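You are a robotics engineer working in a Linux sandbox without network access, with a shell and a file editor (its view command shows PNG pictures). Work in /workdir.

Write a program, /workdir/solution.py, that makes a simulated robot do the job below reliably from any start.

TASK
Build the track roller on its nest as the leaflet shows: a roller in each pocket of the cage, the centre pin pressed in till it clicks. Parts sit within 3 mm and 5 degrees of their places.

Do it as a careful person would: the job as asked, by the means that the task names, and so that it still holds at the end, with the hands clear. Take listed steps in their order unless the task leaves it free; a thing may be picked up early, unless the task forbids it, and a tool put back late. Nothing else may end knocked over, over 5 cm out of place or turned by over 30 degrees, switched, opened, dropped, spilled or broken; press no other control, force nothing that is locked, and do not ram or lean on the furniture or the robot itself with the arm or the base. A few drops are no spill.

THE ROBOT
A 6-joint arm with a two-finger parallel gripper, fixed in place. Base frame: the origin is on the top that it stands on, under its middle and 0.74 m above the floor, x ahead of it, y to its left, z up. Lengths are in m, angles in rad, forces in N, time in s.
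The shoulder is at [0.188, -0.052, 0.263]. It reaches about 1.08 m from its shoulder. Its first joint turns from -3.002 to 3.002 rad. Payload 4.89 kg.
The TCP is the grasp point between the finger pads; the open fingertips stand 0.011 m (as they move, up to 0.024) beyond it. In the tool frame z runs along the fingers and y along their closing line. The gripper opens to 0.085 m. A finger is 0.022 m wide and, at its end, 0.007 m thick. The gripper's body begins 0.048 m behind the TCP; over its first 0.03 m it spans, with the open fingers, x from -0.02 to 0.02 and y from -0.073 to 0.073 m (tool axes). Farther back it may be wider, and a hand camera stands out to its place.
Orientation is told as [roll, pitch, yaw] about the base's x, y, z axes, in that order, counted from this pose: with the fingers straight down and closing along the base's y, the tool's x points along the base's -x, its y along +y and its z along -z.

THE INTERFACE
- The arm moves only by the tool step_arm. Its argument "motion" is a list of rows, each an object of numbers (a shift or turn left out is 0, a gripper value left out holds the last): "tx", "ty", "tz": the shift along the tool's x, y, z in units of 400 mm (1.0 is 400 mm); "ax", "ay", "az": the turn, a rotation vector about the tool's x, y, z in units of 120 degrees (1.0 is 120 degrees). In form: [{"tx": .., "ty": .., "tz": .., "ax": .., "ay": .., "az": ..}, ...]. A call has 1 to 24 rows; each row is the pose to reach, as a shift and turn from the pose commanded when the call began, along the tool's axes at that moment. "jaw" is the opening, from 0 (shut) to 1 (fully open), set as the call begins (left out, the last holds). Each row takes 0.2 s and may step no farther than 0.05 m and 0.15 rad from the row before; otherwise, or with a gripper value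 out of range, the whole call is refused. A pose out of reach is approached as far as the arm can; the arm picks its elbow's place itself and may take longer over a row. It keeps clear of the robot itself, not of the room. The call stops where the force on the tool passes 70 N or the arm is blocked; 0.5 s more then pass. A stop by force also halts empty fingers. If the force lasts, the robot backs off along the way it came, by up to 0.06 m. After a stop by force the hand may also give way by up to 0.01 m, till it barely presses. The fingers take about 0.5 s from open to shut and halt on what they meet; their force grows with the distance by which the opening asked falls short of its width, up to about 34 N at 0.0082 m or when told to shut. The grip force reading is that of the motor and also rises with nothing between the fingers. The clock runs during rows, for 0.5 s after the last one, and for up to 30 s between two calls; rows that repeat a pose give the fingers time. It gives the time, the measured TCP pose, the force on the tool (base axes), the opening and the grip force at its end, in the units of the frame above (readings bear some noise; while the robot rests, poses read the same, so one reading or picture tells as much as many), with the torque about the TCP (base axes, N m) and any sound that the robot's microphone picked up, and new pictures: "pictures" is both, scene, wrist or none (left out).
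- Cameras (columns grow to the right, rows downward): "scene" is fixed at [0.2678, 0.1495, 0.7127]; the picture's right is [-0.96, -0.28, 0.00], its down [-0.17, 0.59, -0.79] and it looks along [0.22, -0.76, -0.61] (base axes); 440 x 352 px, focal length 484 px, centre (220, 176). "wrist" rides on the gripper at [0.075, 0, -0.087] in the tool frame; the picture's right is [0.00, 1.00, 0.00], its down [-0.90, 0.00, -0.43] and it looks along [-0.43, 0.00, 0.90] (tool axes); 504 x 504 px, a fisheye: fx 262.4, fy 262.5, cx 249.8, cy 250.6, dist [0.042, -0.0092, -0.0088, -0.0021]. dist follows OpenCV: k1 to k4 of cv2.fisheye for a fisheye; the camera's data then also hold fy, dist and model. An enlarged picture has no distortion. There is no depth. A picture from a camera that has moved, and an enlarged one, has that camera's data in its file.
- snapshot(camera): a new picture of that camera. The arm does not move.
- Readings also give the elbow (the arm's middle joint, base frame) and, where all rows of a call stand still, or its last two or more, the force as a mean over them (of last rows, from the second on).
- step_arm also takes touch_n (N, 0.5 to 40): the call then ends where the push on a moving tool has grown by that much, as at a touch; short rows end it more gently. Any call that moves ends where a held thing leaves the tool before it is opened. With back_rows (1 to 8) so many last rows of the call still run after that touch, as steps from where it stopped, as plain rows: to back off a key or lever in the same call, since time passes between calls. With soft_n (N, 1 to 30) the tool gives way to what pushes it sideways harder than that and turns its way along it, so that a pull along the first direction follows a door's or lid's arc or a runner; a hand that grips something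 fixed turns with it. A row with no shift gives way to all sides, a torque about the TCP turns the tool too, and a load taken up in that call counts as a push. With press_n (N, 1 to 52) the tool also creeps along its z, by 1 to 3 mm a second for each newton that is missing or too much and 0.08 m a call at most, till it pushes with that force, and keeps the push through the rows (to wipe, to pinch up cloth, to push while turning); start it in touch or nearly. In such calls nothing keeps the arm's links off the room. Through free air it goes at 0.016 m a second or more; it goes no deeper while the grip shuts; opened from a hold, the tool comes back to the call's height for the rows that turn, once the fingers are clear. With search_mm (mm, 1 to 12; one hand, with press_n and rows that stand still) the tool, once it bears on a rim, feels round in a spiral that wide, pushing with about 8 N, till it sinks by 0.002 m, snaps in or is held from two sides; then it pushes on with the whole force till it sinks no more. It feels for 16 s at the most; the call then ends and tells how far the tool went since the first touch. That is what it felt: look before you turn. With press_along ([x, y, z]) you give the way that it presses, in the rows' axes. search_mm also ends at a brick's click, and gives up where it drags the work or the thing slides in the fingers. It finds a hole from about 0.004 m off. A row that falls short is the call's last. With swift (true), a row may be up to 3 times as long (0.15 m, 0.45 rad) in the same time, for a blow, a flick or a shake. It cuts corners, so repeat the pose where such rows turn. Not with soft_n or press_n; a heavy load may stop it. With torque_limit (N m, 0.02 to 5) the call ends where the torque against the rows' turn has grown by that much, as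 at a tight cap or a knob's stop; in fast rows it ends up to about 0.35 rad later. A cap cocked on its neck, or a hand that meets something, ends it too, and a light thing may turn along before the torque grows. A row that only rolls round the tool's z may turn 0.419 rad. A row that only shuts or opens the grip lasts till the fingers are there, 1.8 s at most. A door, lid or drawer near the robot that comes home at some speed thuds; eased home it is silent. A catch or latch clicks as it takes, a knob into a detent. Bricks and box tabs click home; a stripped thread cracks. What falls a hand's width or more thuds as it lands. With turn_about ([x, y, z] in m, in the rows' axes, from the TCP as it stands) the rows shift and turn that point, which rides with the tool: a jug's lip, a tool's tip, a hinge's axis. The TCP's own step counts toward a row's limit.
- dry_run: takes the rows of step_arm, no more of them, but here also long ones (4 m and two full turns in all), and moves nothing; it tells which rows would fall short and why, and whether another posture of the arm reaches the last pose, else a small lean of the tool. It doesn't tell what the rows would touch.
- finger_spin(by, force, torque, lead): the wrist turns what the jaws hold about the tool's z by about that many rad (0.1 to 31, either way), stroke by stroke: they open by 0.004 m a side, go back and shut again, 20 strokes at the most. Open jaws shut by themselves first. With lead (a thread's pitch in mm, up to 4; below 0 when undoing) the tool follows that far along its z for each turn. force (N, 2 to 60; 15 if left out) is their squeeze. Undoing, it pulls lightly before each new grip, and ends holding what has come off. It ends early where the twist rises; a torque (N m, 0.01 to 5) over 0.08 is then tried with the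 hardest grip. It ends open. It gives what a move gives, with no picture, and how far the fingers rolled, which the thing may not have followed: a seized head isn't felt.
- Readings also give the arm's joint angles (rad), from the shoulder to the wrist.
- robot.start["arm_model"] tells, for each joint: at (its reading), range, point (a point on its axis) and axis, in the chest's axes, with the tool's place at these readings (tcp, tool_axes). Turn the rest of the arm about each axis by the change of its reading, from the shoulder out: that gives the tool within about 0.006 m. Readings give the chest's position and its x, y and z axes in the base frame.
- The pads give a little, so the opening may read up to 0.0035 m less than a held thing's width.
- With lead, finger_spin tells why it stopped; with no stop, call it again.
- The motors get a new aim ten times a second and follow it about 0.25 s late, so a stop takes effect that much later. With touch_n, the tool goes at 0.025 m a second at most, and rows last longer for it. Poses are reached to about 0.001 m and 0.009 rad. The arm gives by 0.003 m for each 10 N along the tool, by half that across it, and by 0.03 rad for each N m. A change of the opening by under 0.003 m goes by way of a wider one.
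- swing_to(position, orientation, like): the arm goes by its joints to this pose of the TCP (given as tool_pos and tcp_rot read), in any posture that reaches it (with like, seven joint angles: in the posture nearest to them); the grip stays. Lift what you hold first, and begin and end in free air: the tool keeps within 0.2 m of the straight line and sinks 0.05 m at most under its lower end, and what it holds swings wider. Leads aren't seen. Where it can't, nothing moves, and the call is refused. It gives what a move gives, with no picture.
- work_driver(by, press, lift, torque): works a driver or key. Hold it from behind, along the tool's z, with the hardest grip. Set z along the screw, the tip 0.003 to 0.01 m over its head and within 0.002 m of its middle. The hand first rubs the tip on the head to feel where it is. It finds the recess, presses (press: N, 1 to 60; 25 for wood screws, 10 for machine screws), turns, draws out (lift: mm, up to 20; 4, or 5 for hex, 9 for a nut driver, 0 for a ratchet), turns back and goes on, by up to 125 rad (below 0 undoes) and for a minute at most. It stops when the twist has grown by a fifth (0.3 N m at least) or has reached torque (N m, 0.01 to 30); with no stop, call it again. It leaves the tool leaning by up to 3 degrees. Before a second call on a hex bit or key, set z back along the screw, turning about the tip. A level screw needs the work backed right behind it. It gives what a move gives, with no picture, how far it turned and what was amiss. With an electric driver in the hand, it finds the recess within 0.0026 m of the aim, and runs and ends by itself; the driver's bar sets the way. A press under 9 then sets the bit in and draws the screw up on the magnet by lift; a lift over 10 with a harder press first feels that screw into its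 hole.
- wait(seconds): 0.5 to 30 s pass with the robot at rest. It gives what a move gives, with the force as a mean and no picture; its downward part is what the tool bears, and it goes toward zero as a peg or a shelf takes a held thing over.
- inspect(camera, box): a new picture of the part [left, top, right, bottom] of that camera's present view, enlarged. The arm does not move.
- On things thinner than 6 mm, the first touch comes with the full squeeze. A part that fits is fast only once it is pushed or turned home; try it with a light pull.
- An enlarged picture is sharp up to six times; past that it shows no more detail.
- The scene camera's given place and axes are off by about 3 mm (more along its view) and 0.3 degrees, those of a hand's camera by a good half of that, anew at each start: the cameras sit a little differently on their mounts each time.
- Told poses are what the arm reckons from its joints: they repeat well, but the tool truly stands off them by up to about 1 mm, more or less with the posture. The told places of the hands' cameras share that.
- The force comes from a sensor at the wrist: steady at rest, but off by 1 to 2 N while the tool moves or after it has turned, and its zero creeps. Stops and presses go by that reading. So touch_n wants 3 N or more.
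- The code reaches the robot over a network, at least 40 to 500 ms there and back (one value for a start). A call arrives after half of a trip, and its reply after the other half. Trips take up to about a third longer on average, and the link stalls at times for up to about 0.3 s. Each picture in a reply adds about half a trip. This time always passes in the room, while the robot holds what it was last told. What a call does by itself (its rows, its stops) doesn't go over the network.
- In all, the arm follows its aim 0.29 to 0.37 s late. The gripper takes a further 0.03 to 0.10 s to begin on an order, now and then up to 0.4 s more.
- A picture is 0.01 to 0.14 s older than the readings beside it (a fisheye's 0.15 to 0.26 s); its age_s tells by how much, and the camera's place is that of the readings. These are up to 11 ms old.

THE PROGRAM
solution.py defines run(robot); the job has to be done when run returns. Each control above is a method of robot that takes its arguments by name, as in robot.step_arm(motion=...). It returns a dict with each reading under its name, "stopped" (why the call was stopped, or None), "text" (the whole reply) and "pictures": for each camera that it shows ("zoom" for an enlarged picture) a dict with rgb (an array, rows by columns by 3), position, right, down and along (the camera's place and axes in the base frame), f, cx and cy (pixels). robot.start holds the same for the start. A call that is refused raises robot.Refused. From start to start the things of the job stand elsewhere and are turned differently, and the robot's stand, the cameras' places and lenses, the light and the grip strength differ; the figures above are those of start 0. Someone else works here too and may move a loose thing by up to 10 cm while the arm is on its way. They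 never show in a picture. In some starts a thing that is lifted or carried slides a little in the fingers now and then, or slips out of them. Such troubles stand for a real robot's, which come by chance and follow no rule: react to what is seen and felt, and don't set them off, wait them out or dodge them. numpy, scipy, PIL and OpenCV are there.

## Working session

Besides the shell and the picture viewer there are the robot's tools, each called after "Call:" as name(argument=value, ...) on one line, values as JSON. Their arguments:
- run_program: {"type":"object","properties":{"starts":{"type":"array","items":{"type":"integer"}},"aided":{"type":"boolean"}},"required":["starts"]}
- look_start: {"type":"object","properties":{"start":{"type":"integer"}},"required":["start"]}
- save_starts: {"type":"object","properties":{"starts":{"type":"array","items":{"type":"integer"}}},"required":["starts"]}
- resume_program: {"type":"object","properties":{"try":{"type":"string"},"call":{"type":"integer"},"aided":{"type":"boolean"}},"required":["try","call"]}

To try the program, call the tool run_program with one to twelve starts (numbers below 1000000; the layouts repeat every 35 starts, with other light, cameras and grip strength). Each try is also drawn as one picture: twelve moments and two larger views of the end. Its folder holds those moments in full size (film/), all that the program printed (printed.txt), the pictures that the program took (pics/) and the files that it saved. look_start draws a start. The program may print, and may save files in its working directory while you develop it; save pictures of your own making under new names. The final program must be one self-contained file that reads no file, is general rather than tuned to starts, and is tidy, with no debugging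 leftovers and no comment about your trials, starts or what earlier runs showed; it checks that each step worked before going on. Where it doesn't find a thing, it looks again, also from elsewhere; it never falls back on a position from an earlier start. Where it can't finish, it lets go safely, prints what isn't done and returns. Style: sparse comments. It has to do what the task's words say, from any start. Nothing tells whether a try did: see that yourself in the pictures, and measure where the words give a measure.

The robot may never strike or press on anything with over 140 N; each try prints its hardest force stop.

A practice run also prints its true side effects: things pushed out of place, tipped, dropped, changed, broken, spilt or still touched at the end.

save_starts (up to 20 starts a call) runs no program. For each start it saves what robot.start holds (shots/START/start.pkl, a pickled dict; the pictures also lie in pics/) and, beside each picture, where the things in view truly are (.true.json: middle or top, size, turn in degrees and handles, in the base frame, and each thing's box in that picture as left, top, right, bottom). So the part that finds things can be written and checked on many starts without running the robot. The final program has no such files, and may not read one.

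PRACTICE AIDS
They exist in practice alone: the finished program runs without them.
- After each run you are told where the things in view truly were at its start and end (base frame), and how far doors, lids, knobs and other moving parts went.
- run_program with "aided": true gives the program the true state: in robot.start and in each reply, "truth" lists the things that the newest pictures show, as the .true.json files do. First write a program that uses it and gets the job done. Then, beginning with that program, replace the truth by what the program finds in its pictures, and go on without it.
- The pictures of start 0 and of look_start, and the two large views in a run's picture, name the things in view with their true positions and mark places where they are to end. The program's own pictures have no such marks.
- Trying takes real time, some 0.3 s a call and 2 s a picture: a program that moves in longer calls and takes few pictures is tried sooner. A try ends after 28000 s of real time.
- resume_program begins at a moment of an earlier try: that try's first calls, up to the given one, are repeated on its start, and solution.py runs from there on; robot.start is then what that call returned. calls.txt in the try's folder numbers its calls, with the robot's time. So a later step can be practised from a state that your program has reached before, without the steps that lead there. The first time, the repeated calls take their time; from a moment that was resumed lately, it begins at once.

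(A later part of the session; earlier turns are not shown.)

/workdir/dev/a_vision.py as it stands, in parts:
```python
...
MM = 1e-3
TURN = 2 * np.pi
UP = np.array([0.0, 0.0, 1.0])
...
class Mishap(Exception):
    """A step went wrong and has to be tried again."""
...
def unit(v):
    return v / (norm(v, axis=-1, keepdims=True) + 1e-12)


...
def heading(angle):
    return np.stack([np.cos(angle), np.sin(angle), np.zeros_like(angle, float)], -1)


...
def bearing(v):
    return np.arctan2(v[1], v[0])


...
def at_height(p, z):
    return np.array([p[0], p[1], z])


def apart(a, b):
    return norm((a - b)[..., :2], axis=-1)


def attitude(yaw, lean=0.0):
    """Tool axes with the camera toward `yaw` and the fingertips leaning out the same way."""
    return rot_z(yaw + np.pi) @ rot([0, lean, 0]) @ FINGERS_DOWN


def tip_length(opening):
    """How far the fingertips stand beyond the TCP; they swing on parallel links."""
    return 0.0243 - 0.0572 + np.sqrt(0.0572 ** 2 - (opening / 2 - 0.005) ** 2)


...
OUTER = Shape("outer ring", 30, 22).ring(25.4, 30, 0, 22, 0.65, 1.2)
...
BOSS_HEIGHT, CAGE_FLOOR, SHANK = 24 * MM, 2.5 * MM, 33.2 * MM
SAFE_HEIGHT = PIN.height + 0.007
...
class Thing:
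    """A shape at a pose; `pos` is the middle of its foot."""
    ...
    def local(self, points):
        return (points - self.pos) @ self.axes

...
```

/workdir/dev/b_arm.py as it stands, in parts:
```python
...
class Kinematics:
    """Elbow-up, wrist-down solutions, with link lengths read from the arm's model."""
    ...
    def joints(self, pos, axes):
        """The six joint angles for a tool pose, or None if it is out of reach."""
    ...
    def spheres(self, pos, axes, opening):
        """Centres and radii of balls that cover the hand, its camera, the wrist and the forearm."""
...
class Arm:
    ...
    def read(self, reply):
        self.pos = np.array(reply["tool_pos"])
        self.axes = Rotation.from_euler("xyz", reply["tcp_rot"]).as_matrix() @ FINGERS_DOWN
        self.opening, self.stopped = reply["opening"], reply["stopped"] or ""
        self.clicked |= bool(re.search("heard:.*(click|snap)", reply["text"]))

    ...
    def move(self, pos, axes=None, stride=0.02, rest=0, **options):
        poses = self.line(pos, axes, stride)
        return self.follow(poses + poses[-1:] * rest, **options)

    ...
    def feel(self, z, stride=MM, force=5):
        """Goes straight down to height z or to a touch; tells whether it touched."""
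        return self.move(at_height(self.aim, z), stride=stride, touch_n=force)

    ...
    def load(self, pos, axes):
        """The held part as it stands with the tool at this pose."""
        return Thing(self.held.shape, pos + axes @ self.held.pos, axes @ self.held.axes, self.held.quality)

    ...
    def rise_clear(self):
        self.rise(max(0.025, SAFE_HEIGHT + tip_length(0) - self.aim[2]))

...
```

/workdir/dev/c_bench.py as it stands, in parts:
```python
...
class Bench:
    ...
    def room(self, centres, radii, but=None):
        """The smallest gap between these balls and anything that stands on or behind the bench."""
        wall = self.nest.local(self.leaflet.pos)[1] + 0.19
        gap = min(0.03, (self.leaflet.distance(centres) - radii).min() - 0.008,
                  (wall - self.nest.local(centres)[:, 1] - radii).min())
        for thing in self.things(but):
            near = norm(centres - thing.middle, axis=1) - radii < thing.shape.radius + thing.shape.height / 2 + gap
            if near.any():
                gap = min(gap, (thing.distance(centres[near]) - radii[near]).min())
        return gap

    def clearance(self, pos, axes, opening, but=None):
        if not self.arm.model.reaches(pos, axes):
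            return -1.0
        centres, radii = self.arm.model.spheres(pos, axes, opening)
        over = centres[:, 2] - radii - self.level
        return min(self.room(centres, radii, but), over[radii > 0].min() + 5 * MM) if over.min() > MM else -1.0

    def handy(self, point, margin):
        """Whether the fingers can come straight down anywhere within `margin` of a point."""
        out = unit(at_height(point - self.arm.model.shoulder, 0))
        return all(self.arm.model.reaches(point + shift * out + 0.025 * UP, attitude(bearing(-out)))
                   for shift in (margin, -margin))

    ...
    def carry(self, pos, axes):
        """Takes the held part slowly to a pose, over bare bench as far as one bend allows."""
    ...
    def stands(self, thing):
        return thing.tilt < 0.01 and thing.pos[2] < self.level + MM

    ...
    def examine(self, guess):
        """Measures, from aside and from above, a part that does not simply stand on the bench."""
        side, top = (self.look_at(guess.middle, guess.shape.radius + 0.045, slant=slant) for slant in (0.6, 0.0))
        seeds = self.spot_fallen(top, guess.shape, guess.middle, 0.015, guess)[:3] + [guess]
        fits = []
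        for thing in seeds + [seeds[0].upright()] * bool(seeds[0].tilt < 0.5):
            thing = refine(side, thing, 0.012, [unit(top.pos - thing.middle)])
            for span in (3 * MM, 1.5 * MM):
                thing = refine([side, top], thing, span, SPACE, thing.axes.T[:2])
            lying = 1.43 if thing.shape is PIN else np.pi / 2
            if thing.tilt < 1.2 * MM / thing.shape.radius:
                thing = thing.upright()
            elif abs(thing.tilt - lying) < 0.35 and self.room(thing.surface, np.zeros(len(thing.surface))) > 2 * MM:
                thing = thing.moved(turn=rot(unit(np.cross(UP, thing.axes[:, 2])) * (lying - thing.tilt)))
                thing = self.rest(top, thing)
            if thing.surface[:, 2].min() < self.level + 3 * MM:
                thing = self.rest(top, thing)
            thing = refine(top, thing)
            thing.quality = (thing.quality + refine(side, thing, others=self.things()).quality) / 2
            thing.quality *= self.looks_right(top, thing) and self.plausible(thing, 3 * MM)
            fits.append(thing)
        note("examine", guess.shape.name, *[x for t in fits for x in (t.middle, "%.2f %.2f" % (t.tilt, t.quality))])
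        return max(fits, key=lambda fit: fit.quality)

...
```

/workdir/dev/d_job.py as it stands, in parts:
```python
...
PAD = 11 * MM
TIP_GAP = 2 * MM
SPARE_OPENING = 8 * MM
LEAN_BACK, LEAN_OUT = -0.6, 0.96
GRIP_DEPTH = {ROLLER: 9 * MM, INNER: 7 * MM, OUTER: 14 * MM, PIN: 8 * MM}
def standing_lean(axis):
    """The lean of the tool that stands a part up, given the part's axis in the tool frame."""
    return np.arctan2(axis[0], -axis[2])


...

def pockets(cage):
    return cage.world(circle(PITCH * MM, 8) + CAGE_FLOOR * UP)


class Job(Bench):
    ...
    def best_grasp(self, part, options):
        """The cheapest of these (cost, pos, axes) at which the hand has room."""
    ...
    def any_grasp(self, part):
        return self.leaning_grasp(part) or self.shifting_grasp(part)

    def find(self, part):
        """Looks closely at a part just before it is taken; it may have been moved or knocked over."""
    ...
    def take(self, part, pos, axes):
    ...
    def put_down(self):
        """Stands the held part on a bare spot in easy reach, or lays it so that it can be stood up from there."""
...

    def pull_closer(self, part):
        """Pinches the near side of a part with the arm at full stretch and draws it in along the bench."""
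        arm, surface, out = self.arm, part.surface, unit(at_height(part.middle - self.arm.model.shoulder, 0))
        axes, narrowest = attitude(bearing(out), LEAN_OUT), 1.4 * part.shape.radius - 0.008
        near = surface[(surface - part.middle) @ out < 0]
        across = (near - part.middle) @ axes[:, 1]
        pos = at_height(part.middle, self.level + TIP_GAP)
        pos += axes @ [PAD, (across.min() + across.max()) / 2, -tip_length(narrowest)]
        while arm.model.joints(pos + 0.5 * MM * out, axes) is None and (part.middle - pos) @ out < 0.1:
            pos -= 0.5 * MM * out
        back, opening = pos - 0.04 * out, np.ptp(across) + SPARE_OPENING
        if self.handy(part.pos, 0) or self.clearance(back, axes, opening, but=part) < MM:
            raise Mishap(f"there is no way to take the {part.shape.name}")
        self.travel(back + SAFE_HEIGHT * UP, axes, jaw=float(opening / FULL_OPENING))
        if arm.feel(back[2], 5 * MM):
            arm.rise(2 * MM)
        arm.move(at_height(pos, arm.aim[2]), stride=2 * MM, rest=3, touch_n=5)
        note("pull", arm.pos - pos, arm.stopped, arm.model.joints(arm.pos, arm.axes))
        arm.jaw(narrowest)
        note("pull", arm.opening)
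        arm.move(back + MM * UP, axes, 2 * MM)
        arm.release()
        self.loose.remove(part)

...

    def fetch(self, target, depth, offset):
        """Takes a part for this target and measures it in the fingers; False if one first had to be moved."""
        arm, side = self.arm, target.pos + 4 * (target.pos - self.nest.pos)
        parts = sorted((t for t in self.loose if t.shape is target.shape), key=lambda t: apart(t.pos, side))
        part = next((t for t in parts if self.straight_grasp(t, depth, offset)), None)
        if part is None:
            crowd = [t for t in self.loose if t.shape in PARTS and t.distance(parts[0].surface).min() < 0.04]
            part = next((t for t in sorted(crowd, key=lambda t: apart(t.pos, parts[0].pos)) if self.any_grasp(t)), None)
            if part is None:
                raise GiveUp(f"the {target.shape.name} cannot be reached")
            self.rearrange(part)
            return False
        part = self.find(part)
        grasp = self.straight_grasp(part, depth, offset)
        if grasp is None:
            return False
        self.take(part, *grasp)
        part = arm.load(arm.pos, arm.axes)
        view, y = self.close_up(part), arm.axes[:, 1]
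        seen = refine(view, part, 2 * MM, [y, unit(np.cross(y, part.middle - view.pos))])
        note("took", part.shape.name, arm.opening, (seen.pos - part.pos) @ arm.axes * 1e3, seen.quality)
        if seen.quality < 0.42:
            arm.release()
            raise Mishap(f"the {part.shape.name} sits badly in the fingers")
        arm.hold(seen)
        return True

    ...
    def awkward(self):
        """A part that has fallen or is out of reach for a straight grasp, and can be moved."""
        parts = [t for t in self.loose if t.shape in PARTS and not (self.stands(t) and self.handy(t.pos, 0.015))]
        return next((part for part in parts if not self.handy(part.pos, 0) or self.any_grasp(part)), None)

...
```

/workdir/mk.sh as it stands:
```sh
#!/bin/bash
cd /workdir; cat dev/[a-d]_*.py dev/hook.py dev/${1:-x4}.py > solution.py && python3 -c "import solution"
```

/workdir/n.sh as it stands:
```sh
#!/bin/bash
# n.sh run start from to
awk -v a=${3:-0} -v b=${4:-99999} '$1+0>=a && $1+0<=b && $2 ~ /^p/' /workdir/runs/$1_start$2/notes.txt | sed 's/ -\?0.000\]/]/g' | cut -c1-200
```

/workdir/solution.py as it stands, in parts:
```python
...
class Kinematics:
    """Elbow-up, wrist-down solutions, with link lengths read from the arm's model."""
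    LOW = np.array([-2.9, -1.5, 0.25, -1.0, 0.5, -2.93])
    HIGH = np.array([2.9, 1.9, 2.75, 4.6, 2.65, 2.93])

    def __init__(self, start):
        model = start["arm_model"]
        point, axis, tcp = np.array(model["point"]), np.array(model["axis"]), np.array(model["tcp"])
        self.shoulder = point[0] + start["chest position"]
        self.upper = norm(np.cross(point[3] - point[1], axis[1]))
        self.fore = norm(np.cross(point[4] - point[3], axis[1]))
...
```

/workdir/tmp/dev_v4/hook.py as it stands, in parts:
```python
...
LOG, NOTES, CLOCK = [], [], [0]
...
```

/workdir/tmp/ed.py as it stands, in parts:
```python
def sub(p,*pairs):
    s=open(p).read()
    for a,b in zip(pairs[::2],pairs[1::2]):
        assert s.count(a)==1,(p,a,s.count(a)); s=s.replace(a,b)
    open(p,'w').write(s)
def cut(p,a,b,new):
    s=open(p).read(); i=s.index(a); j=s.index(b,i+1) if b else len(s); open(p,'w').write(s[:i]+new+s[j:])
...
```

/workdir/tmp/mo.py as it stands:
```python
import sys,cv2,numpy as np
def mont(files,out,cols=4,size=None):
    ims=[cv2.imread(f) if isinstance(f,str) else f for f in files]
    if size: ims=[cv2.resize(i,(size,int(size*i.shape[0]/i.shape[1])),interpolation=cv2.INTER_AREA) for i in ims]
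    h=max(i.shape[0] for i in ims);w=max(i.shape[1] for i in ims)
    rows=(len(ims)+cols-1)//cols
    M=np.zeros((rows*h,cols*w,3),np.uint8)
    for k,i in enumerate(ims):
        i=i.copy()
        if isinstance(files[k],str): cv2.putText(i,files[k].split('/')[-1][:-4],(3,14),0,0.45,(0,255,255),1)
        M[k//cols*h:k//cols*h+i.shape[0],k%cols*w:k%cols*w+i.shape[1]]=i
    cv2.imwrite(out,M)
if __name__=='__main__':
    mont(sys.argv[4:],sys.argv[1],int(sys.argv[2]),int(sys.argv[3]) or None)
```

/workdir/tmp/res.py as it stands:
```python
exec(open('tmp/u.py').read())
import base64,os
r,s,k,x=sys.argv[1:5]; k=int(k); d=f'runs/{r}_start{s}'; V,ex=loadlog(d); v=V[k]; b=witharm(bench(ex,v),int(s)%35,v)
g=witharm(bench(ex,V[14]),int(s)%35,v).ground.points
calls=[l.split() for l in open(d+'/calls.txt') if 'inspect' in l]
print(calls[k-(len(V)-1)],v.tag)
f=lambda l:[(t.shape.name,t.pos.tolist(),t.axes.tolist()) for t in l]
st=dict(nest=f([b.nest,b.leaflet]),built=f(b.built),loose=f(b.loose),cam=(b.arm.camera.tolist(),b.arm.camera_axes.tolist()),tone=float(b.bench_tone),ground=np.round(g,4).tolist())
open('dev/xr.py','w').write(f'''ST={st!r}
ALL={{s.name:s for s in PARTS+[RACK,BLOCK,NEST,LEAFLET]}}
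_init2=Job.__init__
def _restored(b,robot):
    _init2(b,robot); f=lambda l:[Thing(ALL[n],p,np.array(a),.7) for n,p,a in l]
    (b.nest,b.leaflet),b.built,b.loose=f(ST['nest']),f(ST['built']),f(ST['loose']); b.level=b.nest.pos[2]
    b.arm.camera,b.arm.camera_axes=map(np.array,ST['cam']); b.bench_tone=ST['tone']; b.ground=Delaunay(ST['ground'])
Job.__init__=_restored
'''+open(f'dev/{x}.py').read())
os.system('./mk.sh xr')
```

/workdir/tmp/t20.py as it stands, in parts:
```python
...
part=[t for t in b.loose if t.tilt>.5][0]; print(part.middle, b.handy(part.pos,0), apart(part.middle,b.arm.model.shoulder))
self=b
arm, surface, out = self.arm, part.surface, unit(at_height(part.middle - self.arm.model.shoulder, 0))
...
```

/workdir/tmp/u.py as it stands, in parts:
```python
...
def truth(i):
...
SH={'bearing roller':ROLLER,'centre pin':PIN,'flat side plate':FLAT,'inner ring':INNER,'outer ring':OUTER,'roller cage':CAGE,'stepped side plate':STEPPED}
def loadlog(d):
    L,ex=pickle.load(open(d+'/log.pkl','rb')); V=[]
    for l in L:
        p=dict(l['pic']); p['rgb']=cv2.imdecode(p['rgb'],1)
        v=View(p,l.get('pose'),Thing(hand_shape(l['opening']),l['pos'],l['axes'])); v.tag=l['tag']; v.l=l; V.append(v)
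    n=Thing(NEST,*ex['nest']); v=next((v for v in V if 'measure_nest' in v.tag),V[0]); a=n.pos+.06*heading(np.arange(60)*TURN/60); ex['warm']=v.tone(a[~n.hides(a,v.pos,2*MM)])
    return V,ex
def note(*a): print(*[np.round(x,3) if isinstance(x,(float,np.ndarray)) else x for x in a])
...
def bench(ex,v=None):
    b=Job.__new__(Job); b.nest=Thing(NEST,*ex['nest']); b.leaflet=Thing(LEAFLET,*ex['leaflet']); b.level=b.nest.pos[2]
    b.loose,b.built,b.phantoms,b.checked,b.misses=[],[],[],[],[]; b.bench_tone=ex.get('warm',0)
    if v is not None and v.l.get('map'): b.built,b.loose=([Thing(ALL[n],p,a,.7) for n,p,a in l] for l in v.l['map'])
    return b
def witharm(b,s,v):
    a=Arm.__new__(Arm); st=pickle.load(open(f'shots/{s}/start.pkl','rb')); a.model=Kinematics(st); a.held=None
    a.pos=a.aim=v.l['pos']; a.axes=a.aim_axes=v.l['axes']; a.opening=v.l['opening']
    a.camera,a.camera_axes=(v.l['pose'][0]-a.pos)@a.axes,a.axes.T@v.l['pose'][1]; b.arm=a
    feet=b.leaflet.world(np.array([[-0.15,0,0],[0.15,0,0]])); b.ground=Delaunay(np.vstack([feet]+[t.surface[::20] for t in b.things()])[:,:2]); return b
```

View /workdir/tmp/a.png

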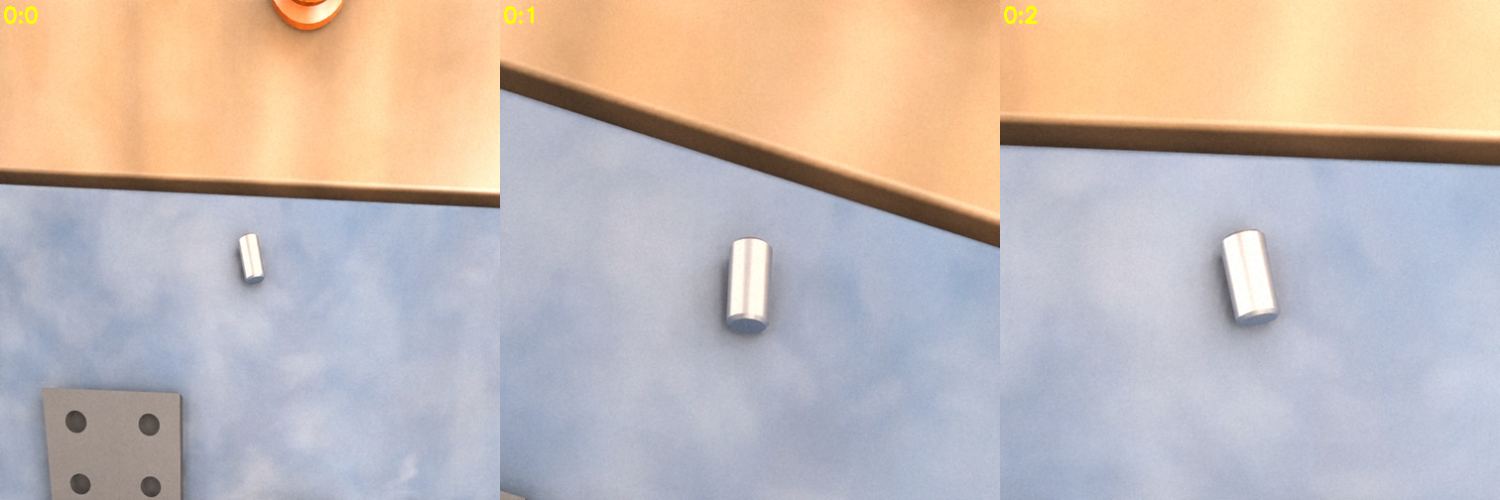

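```bash
cd /workdir && python3 tmp/t20.py | grep '\[\[-' ; cat >> tmp/t20.py <<'E'
for lean in (.6,.7,.8,.88,.96):
  row=[]
  for turn in (-.6,-.45,-.3,-.15,0,.15,.3,.45):
    axes=attitude(bearing(out)+turn,lean)
    pos=at_height(part.middle,self.level+TIP_GAP)+axes@[PAD,0,-tip_length(0)]; k=0
    while arm.model.joints(pos,axes) is None: pos-=.5*MM*out; k+=.5
    c,r=arm.model.spheres(pos,axes,.017)
    row.append('%4.1f %5.2f %3.0f|'%(k,arm.model.joints(pos,axes)[5],1e3*self.room(c,r,part)))
  print(lean,*row)
E
python3 tmp/t20.py | tail -5
```

```text
[[-2.96706, 2.96706], [-1.65806, 1.95477], [0.0, 0.0], [0.03491, 2.86234], [-1.15192, 4.76475], [-2.96706, 2.96706], [-3.05433, 3.05433]]
0.6 64.0 -2.68   9| 54.5 -2.83  13| 47.0 -2.98  17| 42.0 -3.12  20| 40.0  3.02  20| 40.5  2.87  18| 44.0  2.72  14| 50.0  2.57  10|
0.7 55.0 -2.70  13| 43.5 -2.85  21| 35.0 -2.98  23| 29.5 -3.12  24| 27.0  3.03  23| 27.5  2.89  22| 31.5  2.74  20| 38.0  2.59  16|
0.8 49.0 -2.73  16| 36.5 -2.86  21| 26.5 -2.99  23| 20.0 -3.12  24| 17.0  3.04  24| 18.0  2.91  22| 22.0  2.77  20| 29.5  2.62  12|
0.88 47.0 -2.75  15| 33.0 -2.88  12| 22.5 -3.00  11| 15.5 -3.12  15| 12.0  3.04  18| 13.0  2.92   8| 17.5  2.79   7| 25.0  2.65  -3|
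0.96 47.0 -2.78  -3| 32.0 -2.90 -10| 20.5 -3.02 -11| 12.5 -3.12  -6|  9.0  3.05  -2| 10.0  2.94 -15| 15.0  2.82 -17| 23.5  2.68 -19|
```

```bash
cd /workdir && cat > tmp/t21.py <<'E'
exec(open('tmp/u.py').read())
rng=np.random.default_rng(0)
tot={}
for s in range(35):
    st=pickle.load(open(f'shots/{s}/start.pkl','rb')); m=Kinematics(st)
    L=sorted([(apart(np.array(t['centre']),m.shoulder),t['name']) for t in truth(s) if t['name'] in SH],reverse=True)
    print(s,len(L),' '.join('%s %.3f'%(n.split()[-2][:4]+n.split()[-1][:2],d) for d,n in L if d>.86))
E
python3 tmp/t21.py; sed -n 140,175p dev/a_vision.py
```

```text
0 14 bearro 1.004 bearro 0.988 bearro 0.931
1 14 outeri 0.893
2 14 sidepl 0.983 outeri 0.862
3 14 outeri 0.988
4 13 bearro 1.043 bearro 1.038 bearro 0.943 bearro 0.906 centpi 0.863
5 14 rollca 0.899
6 14 outeri 0.877
7 14 sidepl 1.004
8 14 inneri 0.940 outeri 0.877 rollca 0.860
9 14 outeri 0.994 sidepl 0.885 bearro 0.871
10 14 
11 14 bearro 0.964 centpi 0.950
12 14 rollca 0.935 outeri 0.892 bearro 0.878
13 12 rollca 0.961 outeri 0.881 sidepl 0.861
14 14 sidepl 1.022 rollca 0.895
15 13 rollca 1.035 sidepl 0.875
16 14 centpi 1.050 bearro 0.994 bearro 0.881 bearro 0.880 bearro 0.874
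17 13 sidepl 0.930 outeri 0.896
18 14 rollca 0.991 sidepl 0.984 inneri 0.981
19 14 outeri 1.020 sidepl 0.956 bearro 0.906
20 14 sidepl 0.899
21 10 rollca 1.031 outeri 0.888
22 14 centpi 0.984 bearro 0.933 bearro 0.877 bearro 0.863
23 12 sidepl 1.015 rollca 0.909 sidepl 0.889
24 14 sidepl 0.920
25 14 outeri 0.884 sidepl 0.883
26 14 outeri 1.023 sidepl 0.985 bearro 0.970 sidepl 0.895
27 14 outeri 0.982 sidepl 0.911
28 14 outeri 0.917 rollca 0.876
29 14 bearro 0.960 bearro 0.940
30 14 rollca 0.909 sidepl 0.868
31 14 sidepl 0.943
32 14 outeri 1.009 sidepl 0.899 rollca 0.873
33 14 bearro 0.892
34 14 outeri 1.007 rollca 0.931 sidepl 0.890

def nest_shape():
    nest = Shape("nest", 70, 27.5, np.pi).block(54.8, 44.9, 8.7)
    nest.boxes.append(np.array([[-53, -43, 0], [53, 43, 9.9]]) * MM)
    nest.ring(0, 24, 10, 24, 0.85, foot=0).ring(0, 7.7, 24, 27.5, 1.0, foot=0)
    for at in ((46, 36), (-46, 36), (46, -36), (-46, -36)):
        nest.arc(1.95, 13.05, at).arc(4.2, 12.3, at).solid(0, 4.2, 10, 12.3, at)
    return nest


def rack_shape():
    rack = Shape("rack", 73, 10, np.pi).block(64, 35, 10)
    for x in (-48, -16, 16, 48):
        rack.arc(5.5, 10, (x, 19)).arc(5.5, 10, (x, -19))
    return rack


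def hand_shape(opening):
    hand, half, tip = Shape("hand", 75, 0), opening / 2, tip_length(opening)
    for side in (1, -1):
        for x, y0, y1, z0, z1 in ((0.011, half, half + 0.008, tip - 0.038, tip),
                                  (0.008, half, half + 0.015, tip - 0.038, tip),
                                  (0.015, half, half + 0.03, tip - 0.052, tip - 0.036),
                                  (0.02, 0.6 * half, 0.075, -0.06, tip - 0.05),
                                  (0.036, 0, 0.075, -0.15, -0.058)):
            hand.boxes.append(np.sort([[-x, side * y0, z0], [x, side * y1, z1]], 0))
    return hand


NEST, CAGE, RACK = nest_shape(), cage_shape(), rack_shape()
LEAFLET = Shape("leaflet", 210, 265, TURN).lines([(-210, 0, 2), (210, 0, 2), (210, 152, 265), (-210, 152, 265),
                                                  (-210, 0, 2)], 8)
BLOCK = Shape("block", 31, 22, TURN / 4).block(22, 22, 22).arc(8.2, 22)
STEPPED = Shape("stepped side plate", 28.5, 10.5).ring(0, 28.5, 0, 8, 0.5).ring(7.9, 14.5, 8, 10.5, 0.7, 0.85, foot=0)
ROLLER = Shape("roller", 5, 18).ring(0, 5, 0, 18, 0.75)
INNER = Shape("inner ring", 14.8, 20).ring(7.95, 14.8, 0, 20, 1.2, 0.85)
```

```bash
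cd /workdir && ls runs | awk -F_ '{print $1}' | uniq -c | tr '\n' ' '; ls runs/019_start35; grep -l "not where" runs/*/notes.txt | wc -l; ls runs/*/notes.txt | wc -l; cat > tmp/t22.py <<'E'
exec(open('tmp/u.py').read())
import os
for f in sorted(glob.glob('runs/*/notes.txt')):
    d=os.path.dirname(f); s=int(d.split('start')[1].split('_')[0])
    L=open(f).read().splitlines()
    for l in L:
        if 'not where' in l:
            k=int(l.split()[1][1:]); name=l.split('the ')[1].split(' is')[0]
            try: LOG,ex=pickle.load(open(d+'/log.pkl','rb'))
            except Exception: break
            if not LOG[0].get('map') and not LOG[-1].get('map'): break
            m=Kinematics(pickle.load(open(f'shots/{s%35}/start.pkl','rb')))
            before=[p for n,p,a in LOG[k]['map'][1] if n==name]
            for j in range(k+1,min(k+30,len(LOG))):
                after=[(p,a) for n,p,a in LOG[j]['map'][1] if n==name]
                new=[(p,a) for p,a in after if all(apart(p,q)>.008 for q in before)]
                gone=[q for q in before if all(apart(p,q)>.008 for p,a in after)]
                if new and gone:
                    print(d,'t',l.split()[0],name,'moved %.3f'%apart(new[0][0],gone[0]),'r %.3f -> %.3f'%(apart(gone[0],m.shoulder),apart(new[0][0],m.shoulder)),'tilt %.2f'%np.arccos(np.clip(new[0][1][2,2],-1,1))); break
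            break
E
python3 tmp/t22.py
```

```text
      1 002       1 004       1 005       1 006       2 007       6 008       3 009       4 010       1 011       6 012       6 013      10 014       8 015       7 016       1 017       1 018      12 019       8 020       1 021       4 022       1 023 calls.txt
film
film.png
log.pkl
notes.txt
pics
printed.txt
solution.py
23
70
runs/014_start17 t 318 roller moved 0.214 r 0.508 -> 0.338 tilt 0.00
runs/014_start18 t 173 inner ring moved 0.009 r 0.810 -> 0.819 tilt 1.52
runs/015_start22 t 58 roller moved 0.140 r 0.933 -> 0.796 tilt 0.00
runs/015_start31 t 239 roller moved 0.012 r 0.817 -> 0.828 tilt 1.58
runs/016_start22 t 57 roller moved 0.159 r 0.933 -> 0.796 tilt 0.00
runs/016_start26 t 98 flat side plate moved 0.064 r 0.986 -> 0.924 tilt 0.00
runs/019_start41 t 466 outer ring moved 0.066 r 0.877 -> 0.942 tilt 0.00
runs/020_start17 t 116 stepped side plate moved 0.061 r 0.791 -> 0.780 tilt 0.00
runs/020_start34 t 180 roller cage moved 0.057 r 0.820 -> 0.877 tilt 0.00
runs/022_start0 t 72 roller moved 0.099 r 1.003 -> 1.094 tilt 1.57
runs/022_start4 t 537 roller moved 0.275 r 0.969 -> 0.879 tilt 0.00
runs/022_start7 t 146 roller moved 0.121 r 0.958 -> 0.880 tilt 0.00
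```

```bash
cd /workdir && sed -n 175,186p dev/a_vision.py; cat tmp/ed.py; cat > tmp/t20.py <<'E'
exec(open('tmp/u.py').read())
for d,s in (('runs/020_start39',4),('runs/023_start0',0)):
  V,ex=loadlog(d); v=[v for v in V if any(a[2,2]<.5 and n=='roller' for n,p,a in v.l['map'][1])][0]; b=self=witharm(bench(ex,v),s,v)
  part=[t for t in b.loose if t.tilt>.5][0]; arm=b.arm
  out=unit(at_height(part.middle - self.arm.model.shoulder, 0)); print(part.middle, apart(part.middle,b.arm.model.shoulder), part.axes[:,2]@out)
  for lean in (.7,.8,.88,.96):
    row=[]
    for turn in (-.45,-.3,-.15,0,.15,.3,.45):
      axes=attitude(bearing(out)+turn,lean)
      pos=at_height(part.middle,self.level+TIP_GAP)+axes@[PAD,0,-tip_length(0)]; k=0
      while arm.model.joints(pos,axes) is None: pos-=.5*MM*out; k+=.5
      c,r=arm.model.spheres(pos,axes,.017)
      row.append('%4.1f %5.2f %3.0f|'%(k,arm.model.joints(pos,axes)[5],1e3*self.room(c,r,part)))
    print(lean,*row)
E
python3 tmp/t20.py
```

```text
INNER = Shape("inner ring", 14.8, 20).ring(7.95, 14.8, 0, 20, 1.2, 0.85)
OUTER = Shape("outer ring", 30, 22).ring(25.4, 30, 0, 22, 0.65, 1.2)
FLAT = Shape("flat side plate", 28.5, 8).ring(8, 28.5, 0, 8, 0.5, 1.0)
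PIN = Shape("centre pin", 12.5, 43.2).ring(0, 12.5, 34, 43.2, 1.2, foot=0).ring(0, 7.7, 0, 35, 1.0)
BOSS_HEIGHT, CAGE_FLOOR, SHANK = 24 * MM, 2.5 * MM, 33.2 * MM
SAFE_HEIGHT = PIN.height + 0.007
PARTS = [STEPPED, CAGE] + [ROLLER] * 8 + [INNER, OUTER, FLAT, PIN]


class Thing:
    """A shape at a pose; `pos` is the middle of its foot."""

def sub(p,*pairs):
    s=open(p).read()
    for a,b in zip(pairs[::2],pairs[1::2]):
        assert s.count(a)==1,(p,a,s.count(a)); s=s.replace(a,b)
    open(p,'w').write(s)
def cut(p,a,b,new):
    s=open(p).read(); i=s.index(a); j=s.index(b,i+1) if b else len(s); open(p,'w').write(s[:i]+new+s[j:])
A,B,C,D='dev/a_vision.py','dev/b_arm.py','dev/c_bench.py','dev/d_job.py'
[ 0.9333 -0.6349  0.0052] 1.079693080984478 -0.5318423591355725
0.7 38.0 -2.85  24| 29.0 -2.98  24| 23.5 -3.12  26| 21.0  3.03  28| 21.5  2.89  30| 25.5  2.74  30| 32.0  2.59  28|
0.8 30.5 -2.86  19| 20.5 -2.99  20| 14.0 -3.12  21| 11.5  3.04  24| 12.0  2.91  29| 16.0  2.77  30| 23.5  2.62  29|
0.88 27.0 -2.88  16| 16.5 -3.00  16|  9.5 -3.12  14|  6.0  3.04  14|  7.0  2.92  20| 11.5  2.79  28| 19.0  2.65  23|
0.96 26.0 -2.90  -4| 14.5 -3.02  -1|  6.5 -3.12  -7|  3.0  3.05  -7|  4.0  2.94   1|  9.0  2.82   5| 17.5  2.68  -1|
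[ 0.6824 -0.8895  0.0047] 1.0855814316743106 -0.9117685964749058
0.7 43.5 -2.85  21| 35.0 -2.98  23| 29.5 -3.12  24| 27.0  3.03  23| 27.5  2.89  22| 31.5  2.74  20| 38.0  2.59  16|
0.8 36.5 -2.86  21| 26.5 -2.99  23| 20.0 -3.12  24| 17.0  3.04  24| 18.0  2.91  22| 22.0  2.77  20| 29.5  2.62  12|
0.88 33.0 -2.88  12| 22.5 -3.00  11| 15.5 -3.12  15| 12.0  3.04  18| 13.0  2.92   8| 17.5  2.79   7| 25.0  2.65  -3|
0.96 32.0 -2.90 -10| 20.5 -3.02 -11| 12.5 -3.12  -6|  9.0  3.05  -2| 10.0  2.94 -15| 15.0  2.82 -17| 23.5  2.68 -19|
```

```bash
cd /workdir && cat > tmp/e.py <<'E'
exec(open('tmp/ed.py').read())
cut(D,'    def pull_closer(','    def fetch(','''    def drag_line(self, part):
        """Tool poses between which the outer ring can draw in a small part that is beyond the fingers' reach."""
        out = bearing(part.middle - self.arm.model.shoulder)
        axes, play = attitude(out + 0.17, LEAN_DRAG), BORE - apart(part.surface, part.middle).max() - 3 * MM
        if play < 0 or self.handy(part.pos, 0) or not any(t.shape is OUTER and self.stands(t) for t in self.loose):
            return None
        ring = Thing(OUTER, at_height(part.middle - play * heading(out), self.level + MM))
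        start = ring_grip(ring, axes)
        for length, turn in product((0.06, 0.045, 0.03), (0, 0.4, -0.4, 0.8, -0.8)):
            shifts = np.linspace(0, -length * heading(out + turn), 7)
            if all(self.clearance(start + shift, axes, 2 * OUTER.radius, but=part) > MM
                   and self.room(ring.surface + shift, 0, but=part) > 2 * MM for shift in shifts):
                return start, start + shifts[-1], axes
        return None

    def draw_in(self, part, start, end, axes):
        arm, ring = self.arm, self.find(next(t for t in self.loose if t.shape is OUTER))
        attitudes = [attitude(yaw, LEAN_DRAG) for yaw in np.arange(36) * TURN / 36]
        grasp = self.best_grasp(ring, [(0.0, ring_grip(ring, a), a) for a in attitudes])
        if grasp is None:
            raise Mishap(f"there is nothing to draw the {part.shape.name} in with")
        self.take(ring, *grasp)
        self.carry(start + SAFE_HEIGHT * UP, axes)
        self.loose, self.hint = [t for t in self.loose if apart(t.middle, part.middle) > 5 * MM], part.middle
        if not arm.feel(start[2], 3 * MM) or arm.pos[2] < start[2] + 2 * MM:
            arm.move(at_height(end, arm.aim[2]), stride=2 * MM, rest=3, touch_n=8)
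        note("dragged", arm.pos - end, arm.stopped)
        arm.rise_clear()

    def rearrange(self, part):
        part = self.find(part)
        if grasp := self.any_grasp(part):
            note("rearrange", part.shape.name, part.middle, part.tilt, part.quality, standing_lean(grasp[1][2]))
            self.take(part, *grasp)
        elif line := self.drag_line(part):
            self.draw_in(part, *line)
        else:
            raise Mishap(f"there is no way to take the {part.shape.name}")
        self.put_down()

''')
sub(D,'LEAN_BACK, LEAN_OUT = -0.6, 0.96','LEAN_BACK, LEAN_OUT, LEAN_DRAG = -0.6, 0.96, 0.86',
'def pockets(cage):','''def ring_grip(ring, axes):
    """Where the tool holds the outer ring with the very ends of its leaning fingers."""
    return ring.top - 8 * MM * UP - axes @ [4 * MM, 0, tip_length(2 * OUTER.radius)]


def pockets(cage):''',
'return next((part for part in parts if not self.handy(part.pos, 0) or self.any_grasp(part)), None)',
'return next((part for way in (self.any_grasp, self.drag_line) for part in parts if way(part)), None)')
sub(A,'BOSS_HEIGHT, CAGE_FLOOR, SHANK = 24 * MM, 2.5 * MM, 33.2 * MM','BOSS_HEIGHT, CAGE_FLOOR, SHANK, BORE = 24 * MM, 2.5 * MM, 33.2 * MM, 25.4 * MM')
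sub(C,'''        wall = self.nest.local(self.leaflet.pos)[1] + 0.19
''','''        radii, wall = np.broadcast_to(radii, len(centres)), self.nest.local(self.leaflet.pos)[1] + 0.19
''','self.room(thing.surface, np.zeros(len(thing.surface)))','self.room(thing.surface, 0)')
E
python3 tmp/e.py; cat > tmp/t20.py <<'E'
exec(open('tmp/u.py').read())
for d,s in (('runs/020_start39',4),('runs/023_start0',0)):
  V,ex=loadlog(d); v=[v for v in V if any(a[2,2]<.5 and n=='roller' for n,p,a in v.l['map'][1])][0]; b=self=witharm(bench(ex,v),s,v)
  part=[t for t in b.loose if t.tilt>.5][0]; arm=b.arm
  print(b.any_grasp(part), b.drag_line(part))
  ring=[t for t in b.loose if t.shape is OUTER][0]
  print(b.best_grasp(ring,[(0.,ring_grip(ring,a),a) for a in [attitude(y,LEAN_DRAG) for y in np.arange(36)*TURN/36]]))
E
python3 tmp/t20.py;  python3 tmp/res.py 022 0 16 x9; grep -n "" runs/022_start0/calls.txt | sed -n 36,44p | cut -c1-120; ./n.sh 022 0 0 120
```

```text
None (array([ 0.9083, -0.6202,  0.0242]), array([ 0.8773, -0.5688,  0.0242]), array([[ 0.585 , -0.4428,  0.6795],
       [-0.2889, -0.8966, -0.3356],
       [ 0.7578,  0.    , -0.6524]]))
(array([ 0.6974, -0.353 ,  0.0232]), array([[ 0.4998,  0.6428,  0.5805],
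       [ 0.4194, -0.766 ,  0.4871],
       [ 0.7578,  0.    , -0.6524]]))
None None
(array([ 0.4572, -0.5722,  0.0228]), array([[ 0.4194,  0.766 ,  0.4871],
       [ 0.4998, -0.6428,  0.5805],
       [ 0.7578,  0.    , -0.6524]]))
['40', '97.0', 's', 'inspect'] look_at/<genexpr>/examine
36:36 84.8 s inspect
37:37 93.9 s step_arm
38:38 94.5 s inspect
39:39 96.6 s step_arm
40:40 97.0 s inspect
41:41 101.7 s step_arm
42:42 102.2 s inspect
43:43 105.0 s step_arm
44:44 107.6 s step_arm
33 p6 calibration [0.411 -1.429 3.705] [0.466 -0.666] 0.5397 [0.77, 0.74, 0.71, 0.77, 0.77]
42 p6 rise -0.0003
68 p12 rol 0.83 ste 0.80 rac 0.94 out 0.74 fla 0.82 inn 0.73 cen 0.82 blo 0.89 rol 0.84 rol 0.83 rol 0.82 rol 0.82 rol 0.82 rol 0.81 rol 0.80 rol 0.78
72 p13 MISHAP the roller is not where it was
84 p14 fallen roller 0.1300 [0.682 -0.890 0.005] 1.5677 0.7298 [0.682 -0.890 0.005] 1.5318 0.7012
97 p16 fallen roller 0.0150 [0.682 -0.890 0.005] 1.5752 0.7356 [0.682 -0.890 0.005] 1.5739 0.7333
97 p16 examine roller [0.682 -0.890 0.005] 1.57 0.72 [0.682 -0.890 0.005] 1.57 0.73 [0.682 -0.890 0.005] 1.57 0.72 [0.682 -0.890 0.005] 1.57 0.73
102 p17 rearrange roller [0.447 -0.847 0.009] 0.0000 0.9237 0.0800
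119 p17 put down True 0.0770 True [0.155 0.418 0.200]
```

```bash
cd /workdir && cat >> tmp/t20.py <<'E'
out = bearing(part.middle - self.arm.model.shoulder)
for lean in (.8,.83,.86,.89):
 for turn in (.15,.17,.2):
  axes, play = attitude(out + turn, lean), BORE - apart(part.surface, part.middle).max() - 3 * MM
  ring = Thing(OUTER, at_height(part.middle - play * heading(out), self.level + MM)); start = ring_grip(ring, axes)
  q=arm.model.joints(start,axes); print(lean,turn,play,q, q is not None and self.room(*arm.model.spheres(start,axes,.06),part), self.room(ring.surface,0,part))
E
python3 tmp/t20.py | tail -12
```

```text
0.8 0.15 0.012446985838238035 [-1.1442  1.6968  0.0954  2.5638  1.3335  2.9045] 0.02116619973119479 0.029392624979424593
0.8 0.17 0.012446985838238035 [-1.1482  1.7069  0.0733  2.5475  1.3168  2.8867] 0.020852949330896986 0.029392624979424593
0.8 0.2 0.012446985838238035 None False 0.029392624979424593
0.83 0.15 0.012446985838238035 [-1.1462  1.6756  0.1608  2.6377  1.3252  2.9103] 0.019789189557407334 0.029392624979424593
0.83 0.17 0.012446985838238035 [-1.1504  1.681   0.1485  2.6265  1.3078  2.8928] 0.019485985222836358 0.029392624979424593
0.83 0.2 0.012446985838238035 [-1.1566  1.6925  0.123   2.6052  1.282   2.8664] 0.01907607567696388 0.029392624979424593
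0.86 0.15 0.012446985838238035 [-1.1481  1.6679  0.1982  2.6973  1.317   2.9163] 0.011552729577383437 0.029392624979424593
0.86 0.17 0.012446985838238035 [-1.1524  1.6723  0.1881  2.6871  1.299   2.8993] 0.01127726599566587 0.029392624979424593
0.86 0.2 0.012446985838238035 [-1.1589  1.6811  0.1681  2.6687  1.2723  2.8735] 0.01125464370041545 0.029392624979424593
0.89 0.15 0.012446985838238035 [-1.15    1.6669  0.222   2.7499  1.3089  2.9228] 0.0027559724700743776 0.029392624979424593
0.89 0.17 0.012446985838238035 [-1.1545  1.6709  0.2127  2.7402  1.2904  2.9062] 0.0024330582092499872 0.029392624979424593
0.89 0.2 0.012446985838238035 [-1.1611  1.6787  0.1948  2.7228  1.2628  2.881 ] 0.0024172507082443895 0.029392624979424593
```

```bash
cd /workdir && cat > tmp/e.py <<'E'
exec(open('tmp/ed.py').read())
sub(D,'ring.top - 8 * MM * UP - axes @ [4 * MM,','ring.top - 7 * MM * UP - axes @ [6 * MM,')
sub(B,'-1.5, 0.25, -1.0','-1.5, 0.2, -1.0')
E
python3 tmp/e.py; python3 tmp/t20.py | sed -n 7,10p;  python3 tmp/res.py 022 0 16 x9; echo "HINT=[.682,-.89,0]" >> solution.py
```

```text
None (array([ 0.6626, -0.8665,  0.0233]), array([ 0.6034, -0.857 ,  0.0233]), array([[ 0.4591, -0.7106,  0.5332],
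       [-0.4636, -0.7036, -0.5385],
       [ 0.7578,  0.    , -0.6524]]))
(array([ 0.4679, -0.5774,  0.0223]), array([[ 0.    ,  1.    ,  0.    ],
['40', '97.0', 's', 'inspect'] look_at/<genexpr>/examine
```

Call:
resume_program(try="022_start0", call=40, aided=true)

```text
start 0: the program ran to its end; ended at 422 s after 119 calls; force stops 0; side effects: none; picture: runs/024_start0/film.png
truly, at the start (base frame, m): stepped side plate middle [0.403, -0.756, 0.005], turned -64.0 degrees; roller cage middle [0.335, -0.403, 0.005], turned 64.0 degrees; inner ring middle [0.646, -0.594, 0.01], turned 57.0 degrees; outer ring middle [0.468, -0.56, 0.011], turned 67.0 degrees; flat side plate middle [0.242, -0.465, 0.004], turned -33.0 degrees; bearing roller middle [0.404, -0.581, 0.009], turned -65.0 degrees; bearing roller middle [0.556, -0.687, 0.009], turned 177.0 degrees; bearing roller middle [0.552, -0.597, 0.009], turned -97.0 degrees; bearing roller middle [0.375, -0.694, 0.009], turned 166.0 degrees; bearing roller middle [0.307, -0.569, 0.009], turned -20.0 degrees; centre pin middle [0.332, -0.664, 0.022], turned 113.0 degrees; leaflet middle [0.208, -0.801, 0.133], turned 136.0 degrees
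truly, at the end (base frame, m): stepped side plate middle [0.403, -0.756, 0.005], turned -64.0 degrees; roller cage middle [0.335, -0.403, 0.005], turned 64.0 degrees; inner ring middle [0.646, -0.594, 0.01], turned 57.0 degrees; outer ring middle [0.507, -0.518, 0.011], turned -113.0 degrees; bearing roller middle [0.404, -0.581, 0.009], turned -65.0 degrees; bearing roller middle [0.556, -0.687, 0.009], turned 177.0 degrees; bearing roller middle [0.486, -0.772, 0.009], turned 152.0 degrees; bearing roller middle [0.591, -0.646, 0.005], turned -96.0 degrees; bearing roller middle [0.552, -0.597, 0.009], turned -97.0 degrees; bearing roller middle [0.375, -0.694, 0.009], turned 166.0 degrees; bearing roller middle [0.518, -0.741, 0.009], turned -16.0 degrees; centre pin middle [0.332, -0.664, 0.022], turned 113.0 degrees; leaflet middle [0.208, -0.801, 0.133], turned 136.0 degrees; spacer sleeve middle [0.798, -0.943, 0.006], turned 135.0 degrees; belt pulley middle [0.745, -0.981, 0.007], turned 135.0 degrees
```

```bash
cd /workdir && ./n.sh 024 0 | cut -c1-140
```

```text
100 p0 fallen roller 0.1300 [0.682 -0.890 0.005] 1.5817 0.7002 [0.682 -0.889 0.005] 1.5566 0.6465
112 p2 fallen roller 0.0150 [0.683 -0.890 0.005] 1.5741 0.7739 [0.683 -0.890 0.005] 1.5751 0.7706
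112 p2 examine roller [0.683 -0.890 0.005] 1.57 0.75 [0.683 -0.890 0.005] 1.57 0.75 [0.683 -0.890 0.005] 1.57 0.75 [0.683 -0.890 0.005] 1.57
117 p3 rearrange roller [0.447 -0.847 0.009] 0.0000 0.9318 0.0800
134 p3 put down True 0.0730 True [-0.219 -0.356 -0.012]
141 p4 rearrange roller [0.523 -0.873 0.009] 0.0000 0.9043 0.3200
160 p4 put down True 0.3140 True [-0.362 -0.125 -0.126]
170 p6 fallen roller 0.0150 [0.683 -0.890 0.005] 1.5728 0.7909 [0.683 -0.890 0.005] 1.5733 0.7884
170 p6 examine roller [0.683 -0.890 0.005] 1.57 0.77 [0.683 -0.890 0.005] 1.57 0.77 [0.683 -0.890 0.005] 1.57 0.77 [0.683 -0.890 0.005] 1.57
209 p7 dragged [0.060 -0.010 0.004] stopped in row 17: the force on the tool changed by as much as was asked; the commanded pose now lies on
226 p7 put down True 0.8600 True [-1.101 -0.335 4.566]
235 p8 fallen roller 0.1300 [0.682 -0.890 0.005] 1.5512 0.7247 [0.682 -0.890 0.005] 1.5699 0.7468
248 p10 fallen roller 0.0150 [0.683 -0.889 0.005] 1.5760 0.7689 [0.683 -0.889 0.005] 1.5759 0.7683
248 p10 examine roller [0.683 -0.889 0.005] 1.57 0.75 [0.683 -0.889 0.005] 1.57 0.75 [0.683 -0.890 0.005] 1.57 0.74 [0.683 -0.889 0.005] 1.5
254 p12 fallen roller 0.0150 [0.682 -0.890 0.005] 1.5693 0.7598 [0.682 -0.890 0.005] 1.5699 0.7594
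254 p12 examine roller [0.682 -0.890 0.005] 1.57 0.75 [0.682 -0.890 0.005] 1.57 0.74 [0.682 -0.890 0.005] 1.57 0.75 [0.682 -0.890 0.005] 1.5
296 p13 dragged [-0.001 -0.000 -0.001] 
312 p13 put down True 0.8570 True [-1.275 -0.473 -0.096]
322 p14 fallen roller 0.1300 [0.632 -0.875 0.006] 1.6149 0.7696 [0.632 -0.875 0.006] 1.6154 0.7444
335 p16 fallen roller 0.0150 [0.632 -0.876 0.006] 1.6671 0.6694 [0.633 -0.874 0.005] 1.6703 0.6263
335 p16 examine roller [0.632 -0.876 0.005] 1.57 0.74 [0.632 -0.876 0.005] 1.57 0.74 [0.632 -0.876 0.005] 1.57 0.74 [0.632 -0.876 0.005] 1.5
343 p18 fallen roller 0.0150 [0.633 -0.874 0.005] 1.6671 0.7454 [0.632 -0.876 0.006] 1.6681 0.6991
343 p18 examine roller [0.632 -0.876 0.005] 1.57 0.74 [0.632 -0.876 0.005] 1.57 0.74 [0.632 -0.876 0.005] 1.57 0.73 [0.632 -0.876 0.005] 1.5
343 p18 rearrange roller [0.632 -0.876 0.005] 1.5708 0.7398 0.8400
366 p18 put down False 0.8400 True [-0.876 -0.136 0.200]
378 p20 fallen roller 0.0150 [0.592 -0.644 0.005] 1.5751 0.6860 [0.592 -0.644 0.005] 1.5998 0.6646
378 p20 examine roller [0.592 -0.644 0.005] 1.57 0.72 [0.593 -0.643 0.005] 1.57 0.66 [0.592 -0.644 0.005] 1.57 0.71 [0.593 -0.644 0.005] 1.5
378 p20 rearrange roller [0.592 -0.644 0.005] 1.5708 0.7232 0.0000
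397 p20 put down False 0.0000 True [-0.923 -0.798 -0.570]
407 p22 fallen roller 0.0150 [0.592 -0.644 0.005] 1.6287 0.7366 [0.592 -0.644 0.005] 1.6100 0.7293
407 p22 examine roller [0.592 -0.645 0.005] 1.57 0.73 [0.592 -0.644 0.005] 1.57 0.71 [0.592 -0.644 0.005] 1.57 0.72 [0.592 -0.644 0.005] 1.5
407 p22 rearrange roller [0.592 -0.645 0.005] 1.5708 0.7288 1.0400
418 p22 MISHAP the fingers missed the roller
```

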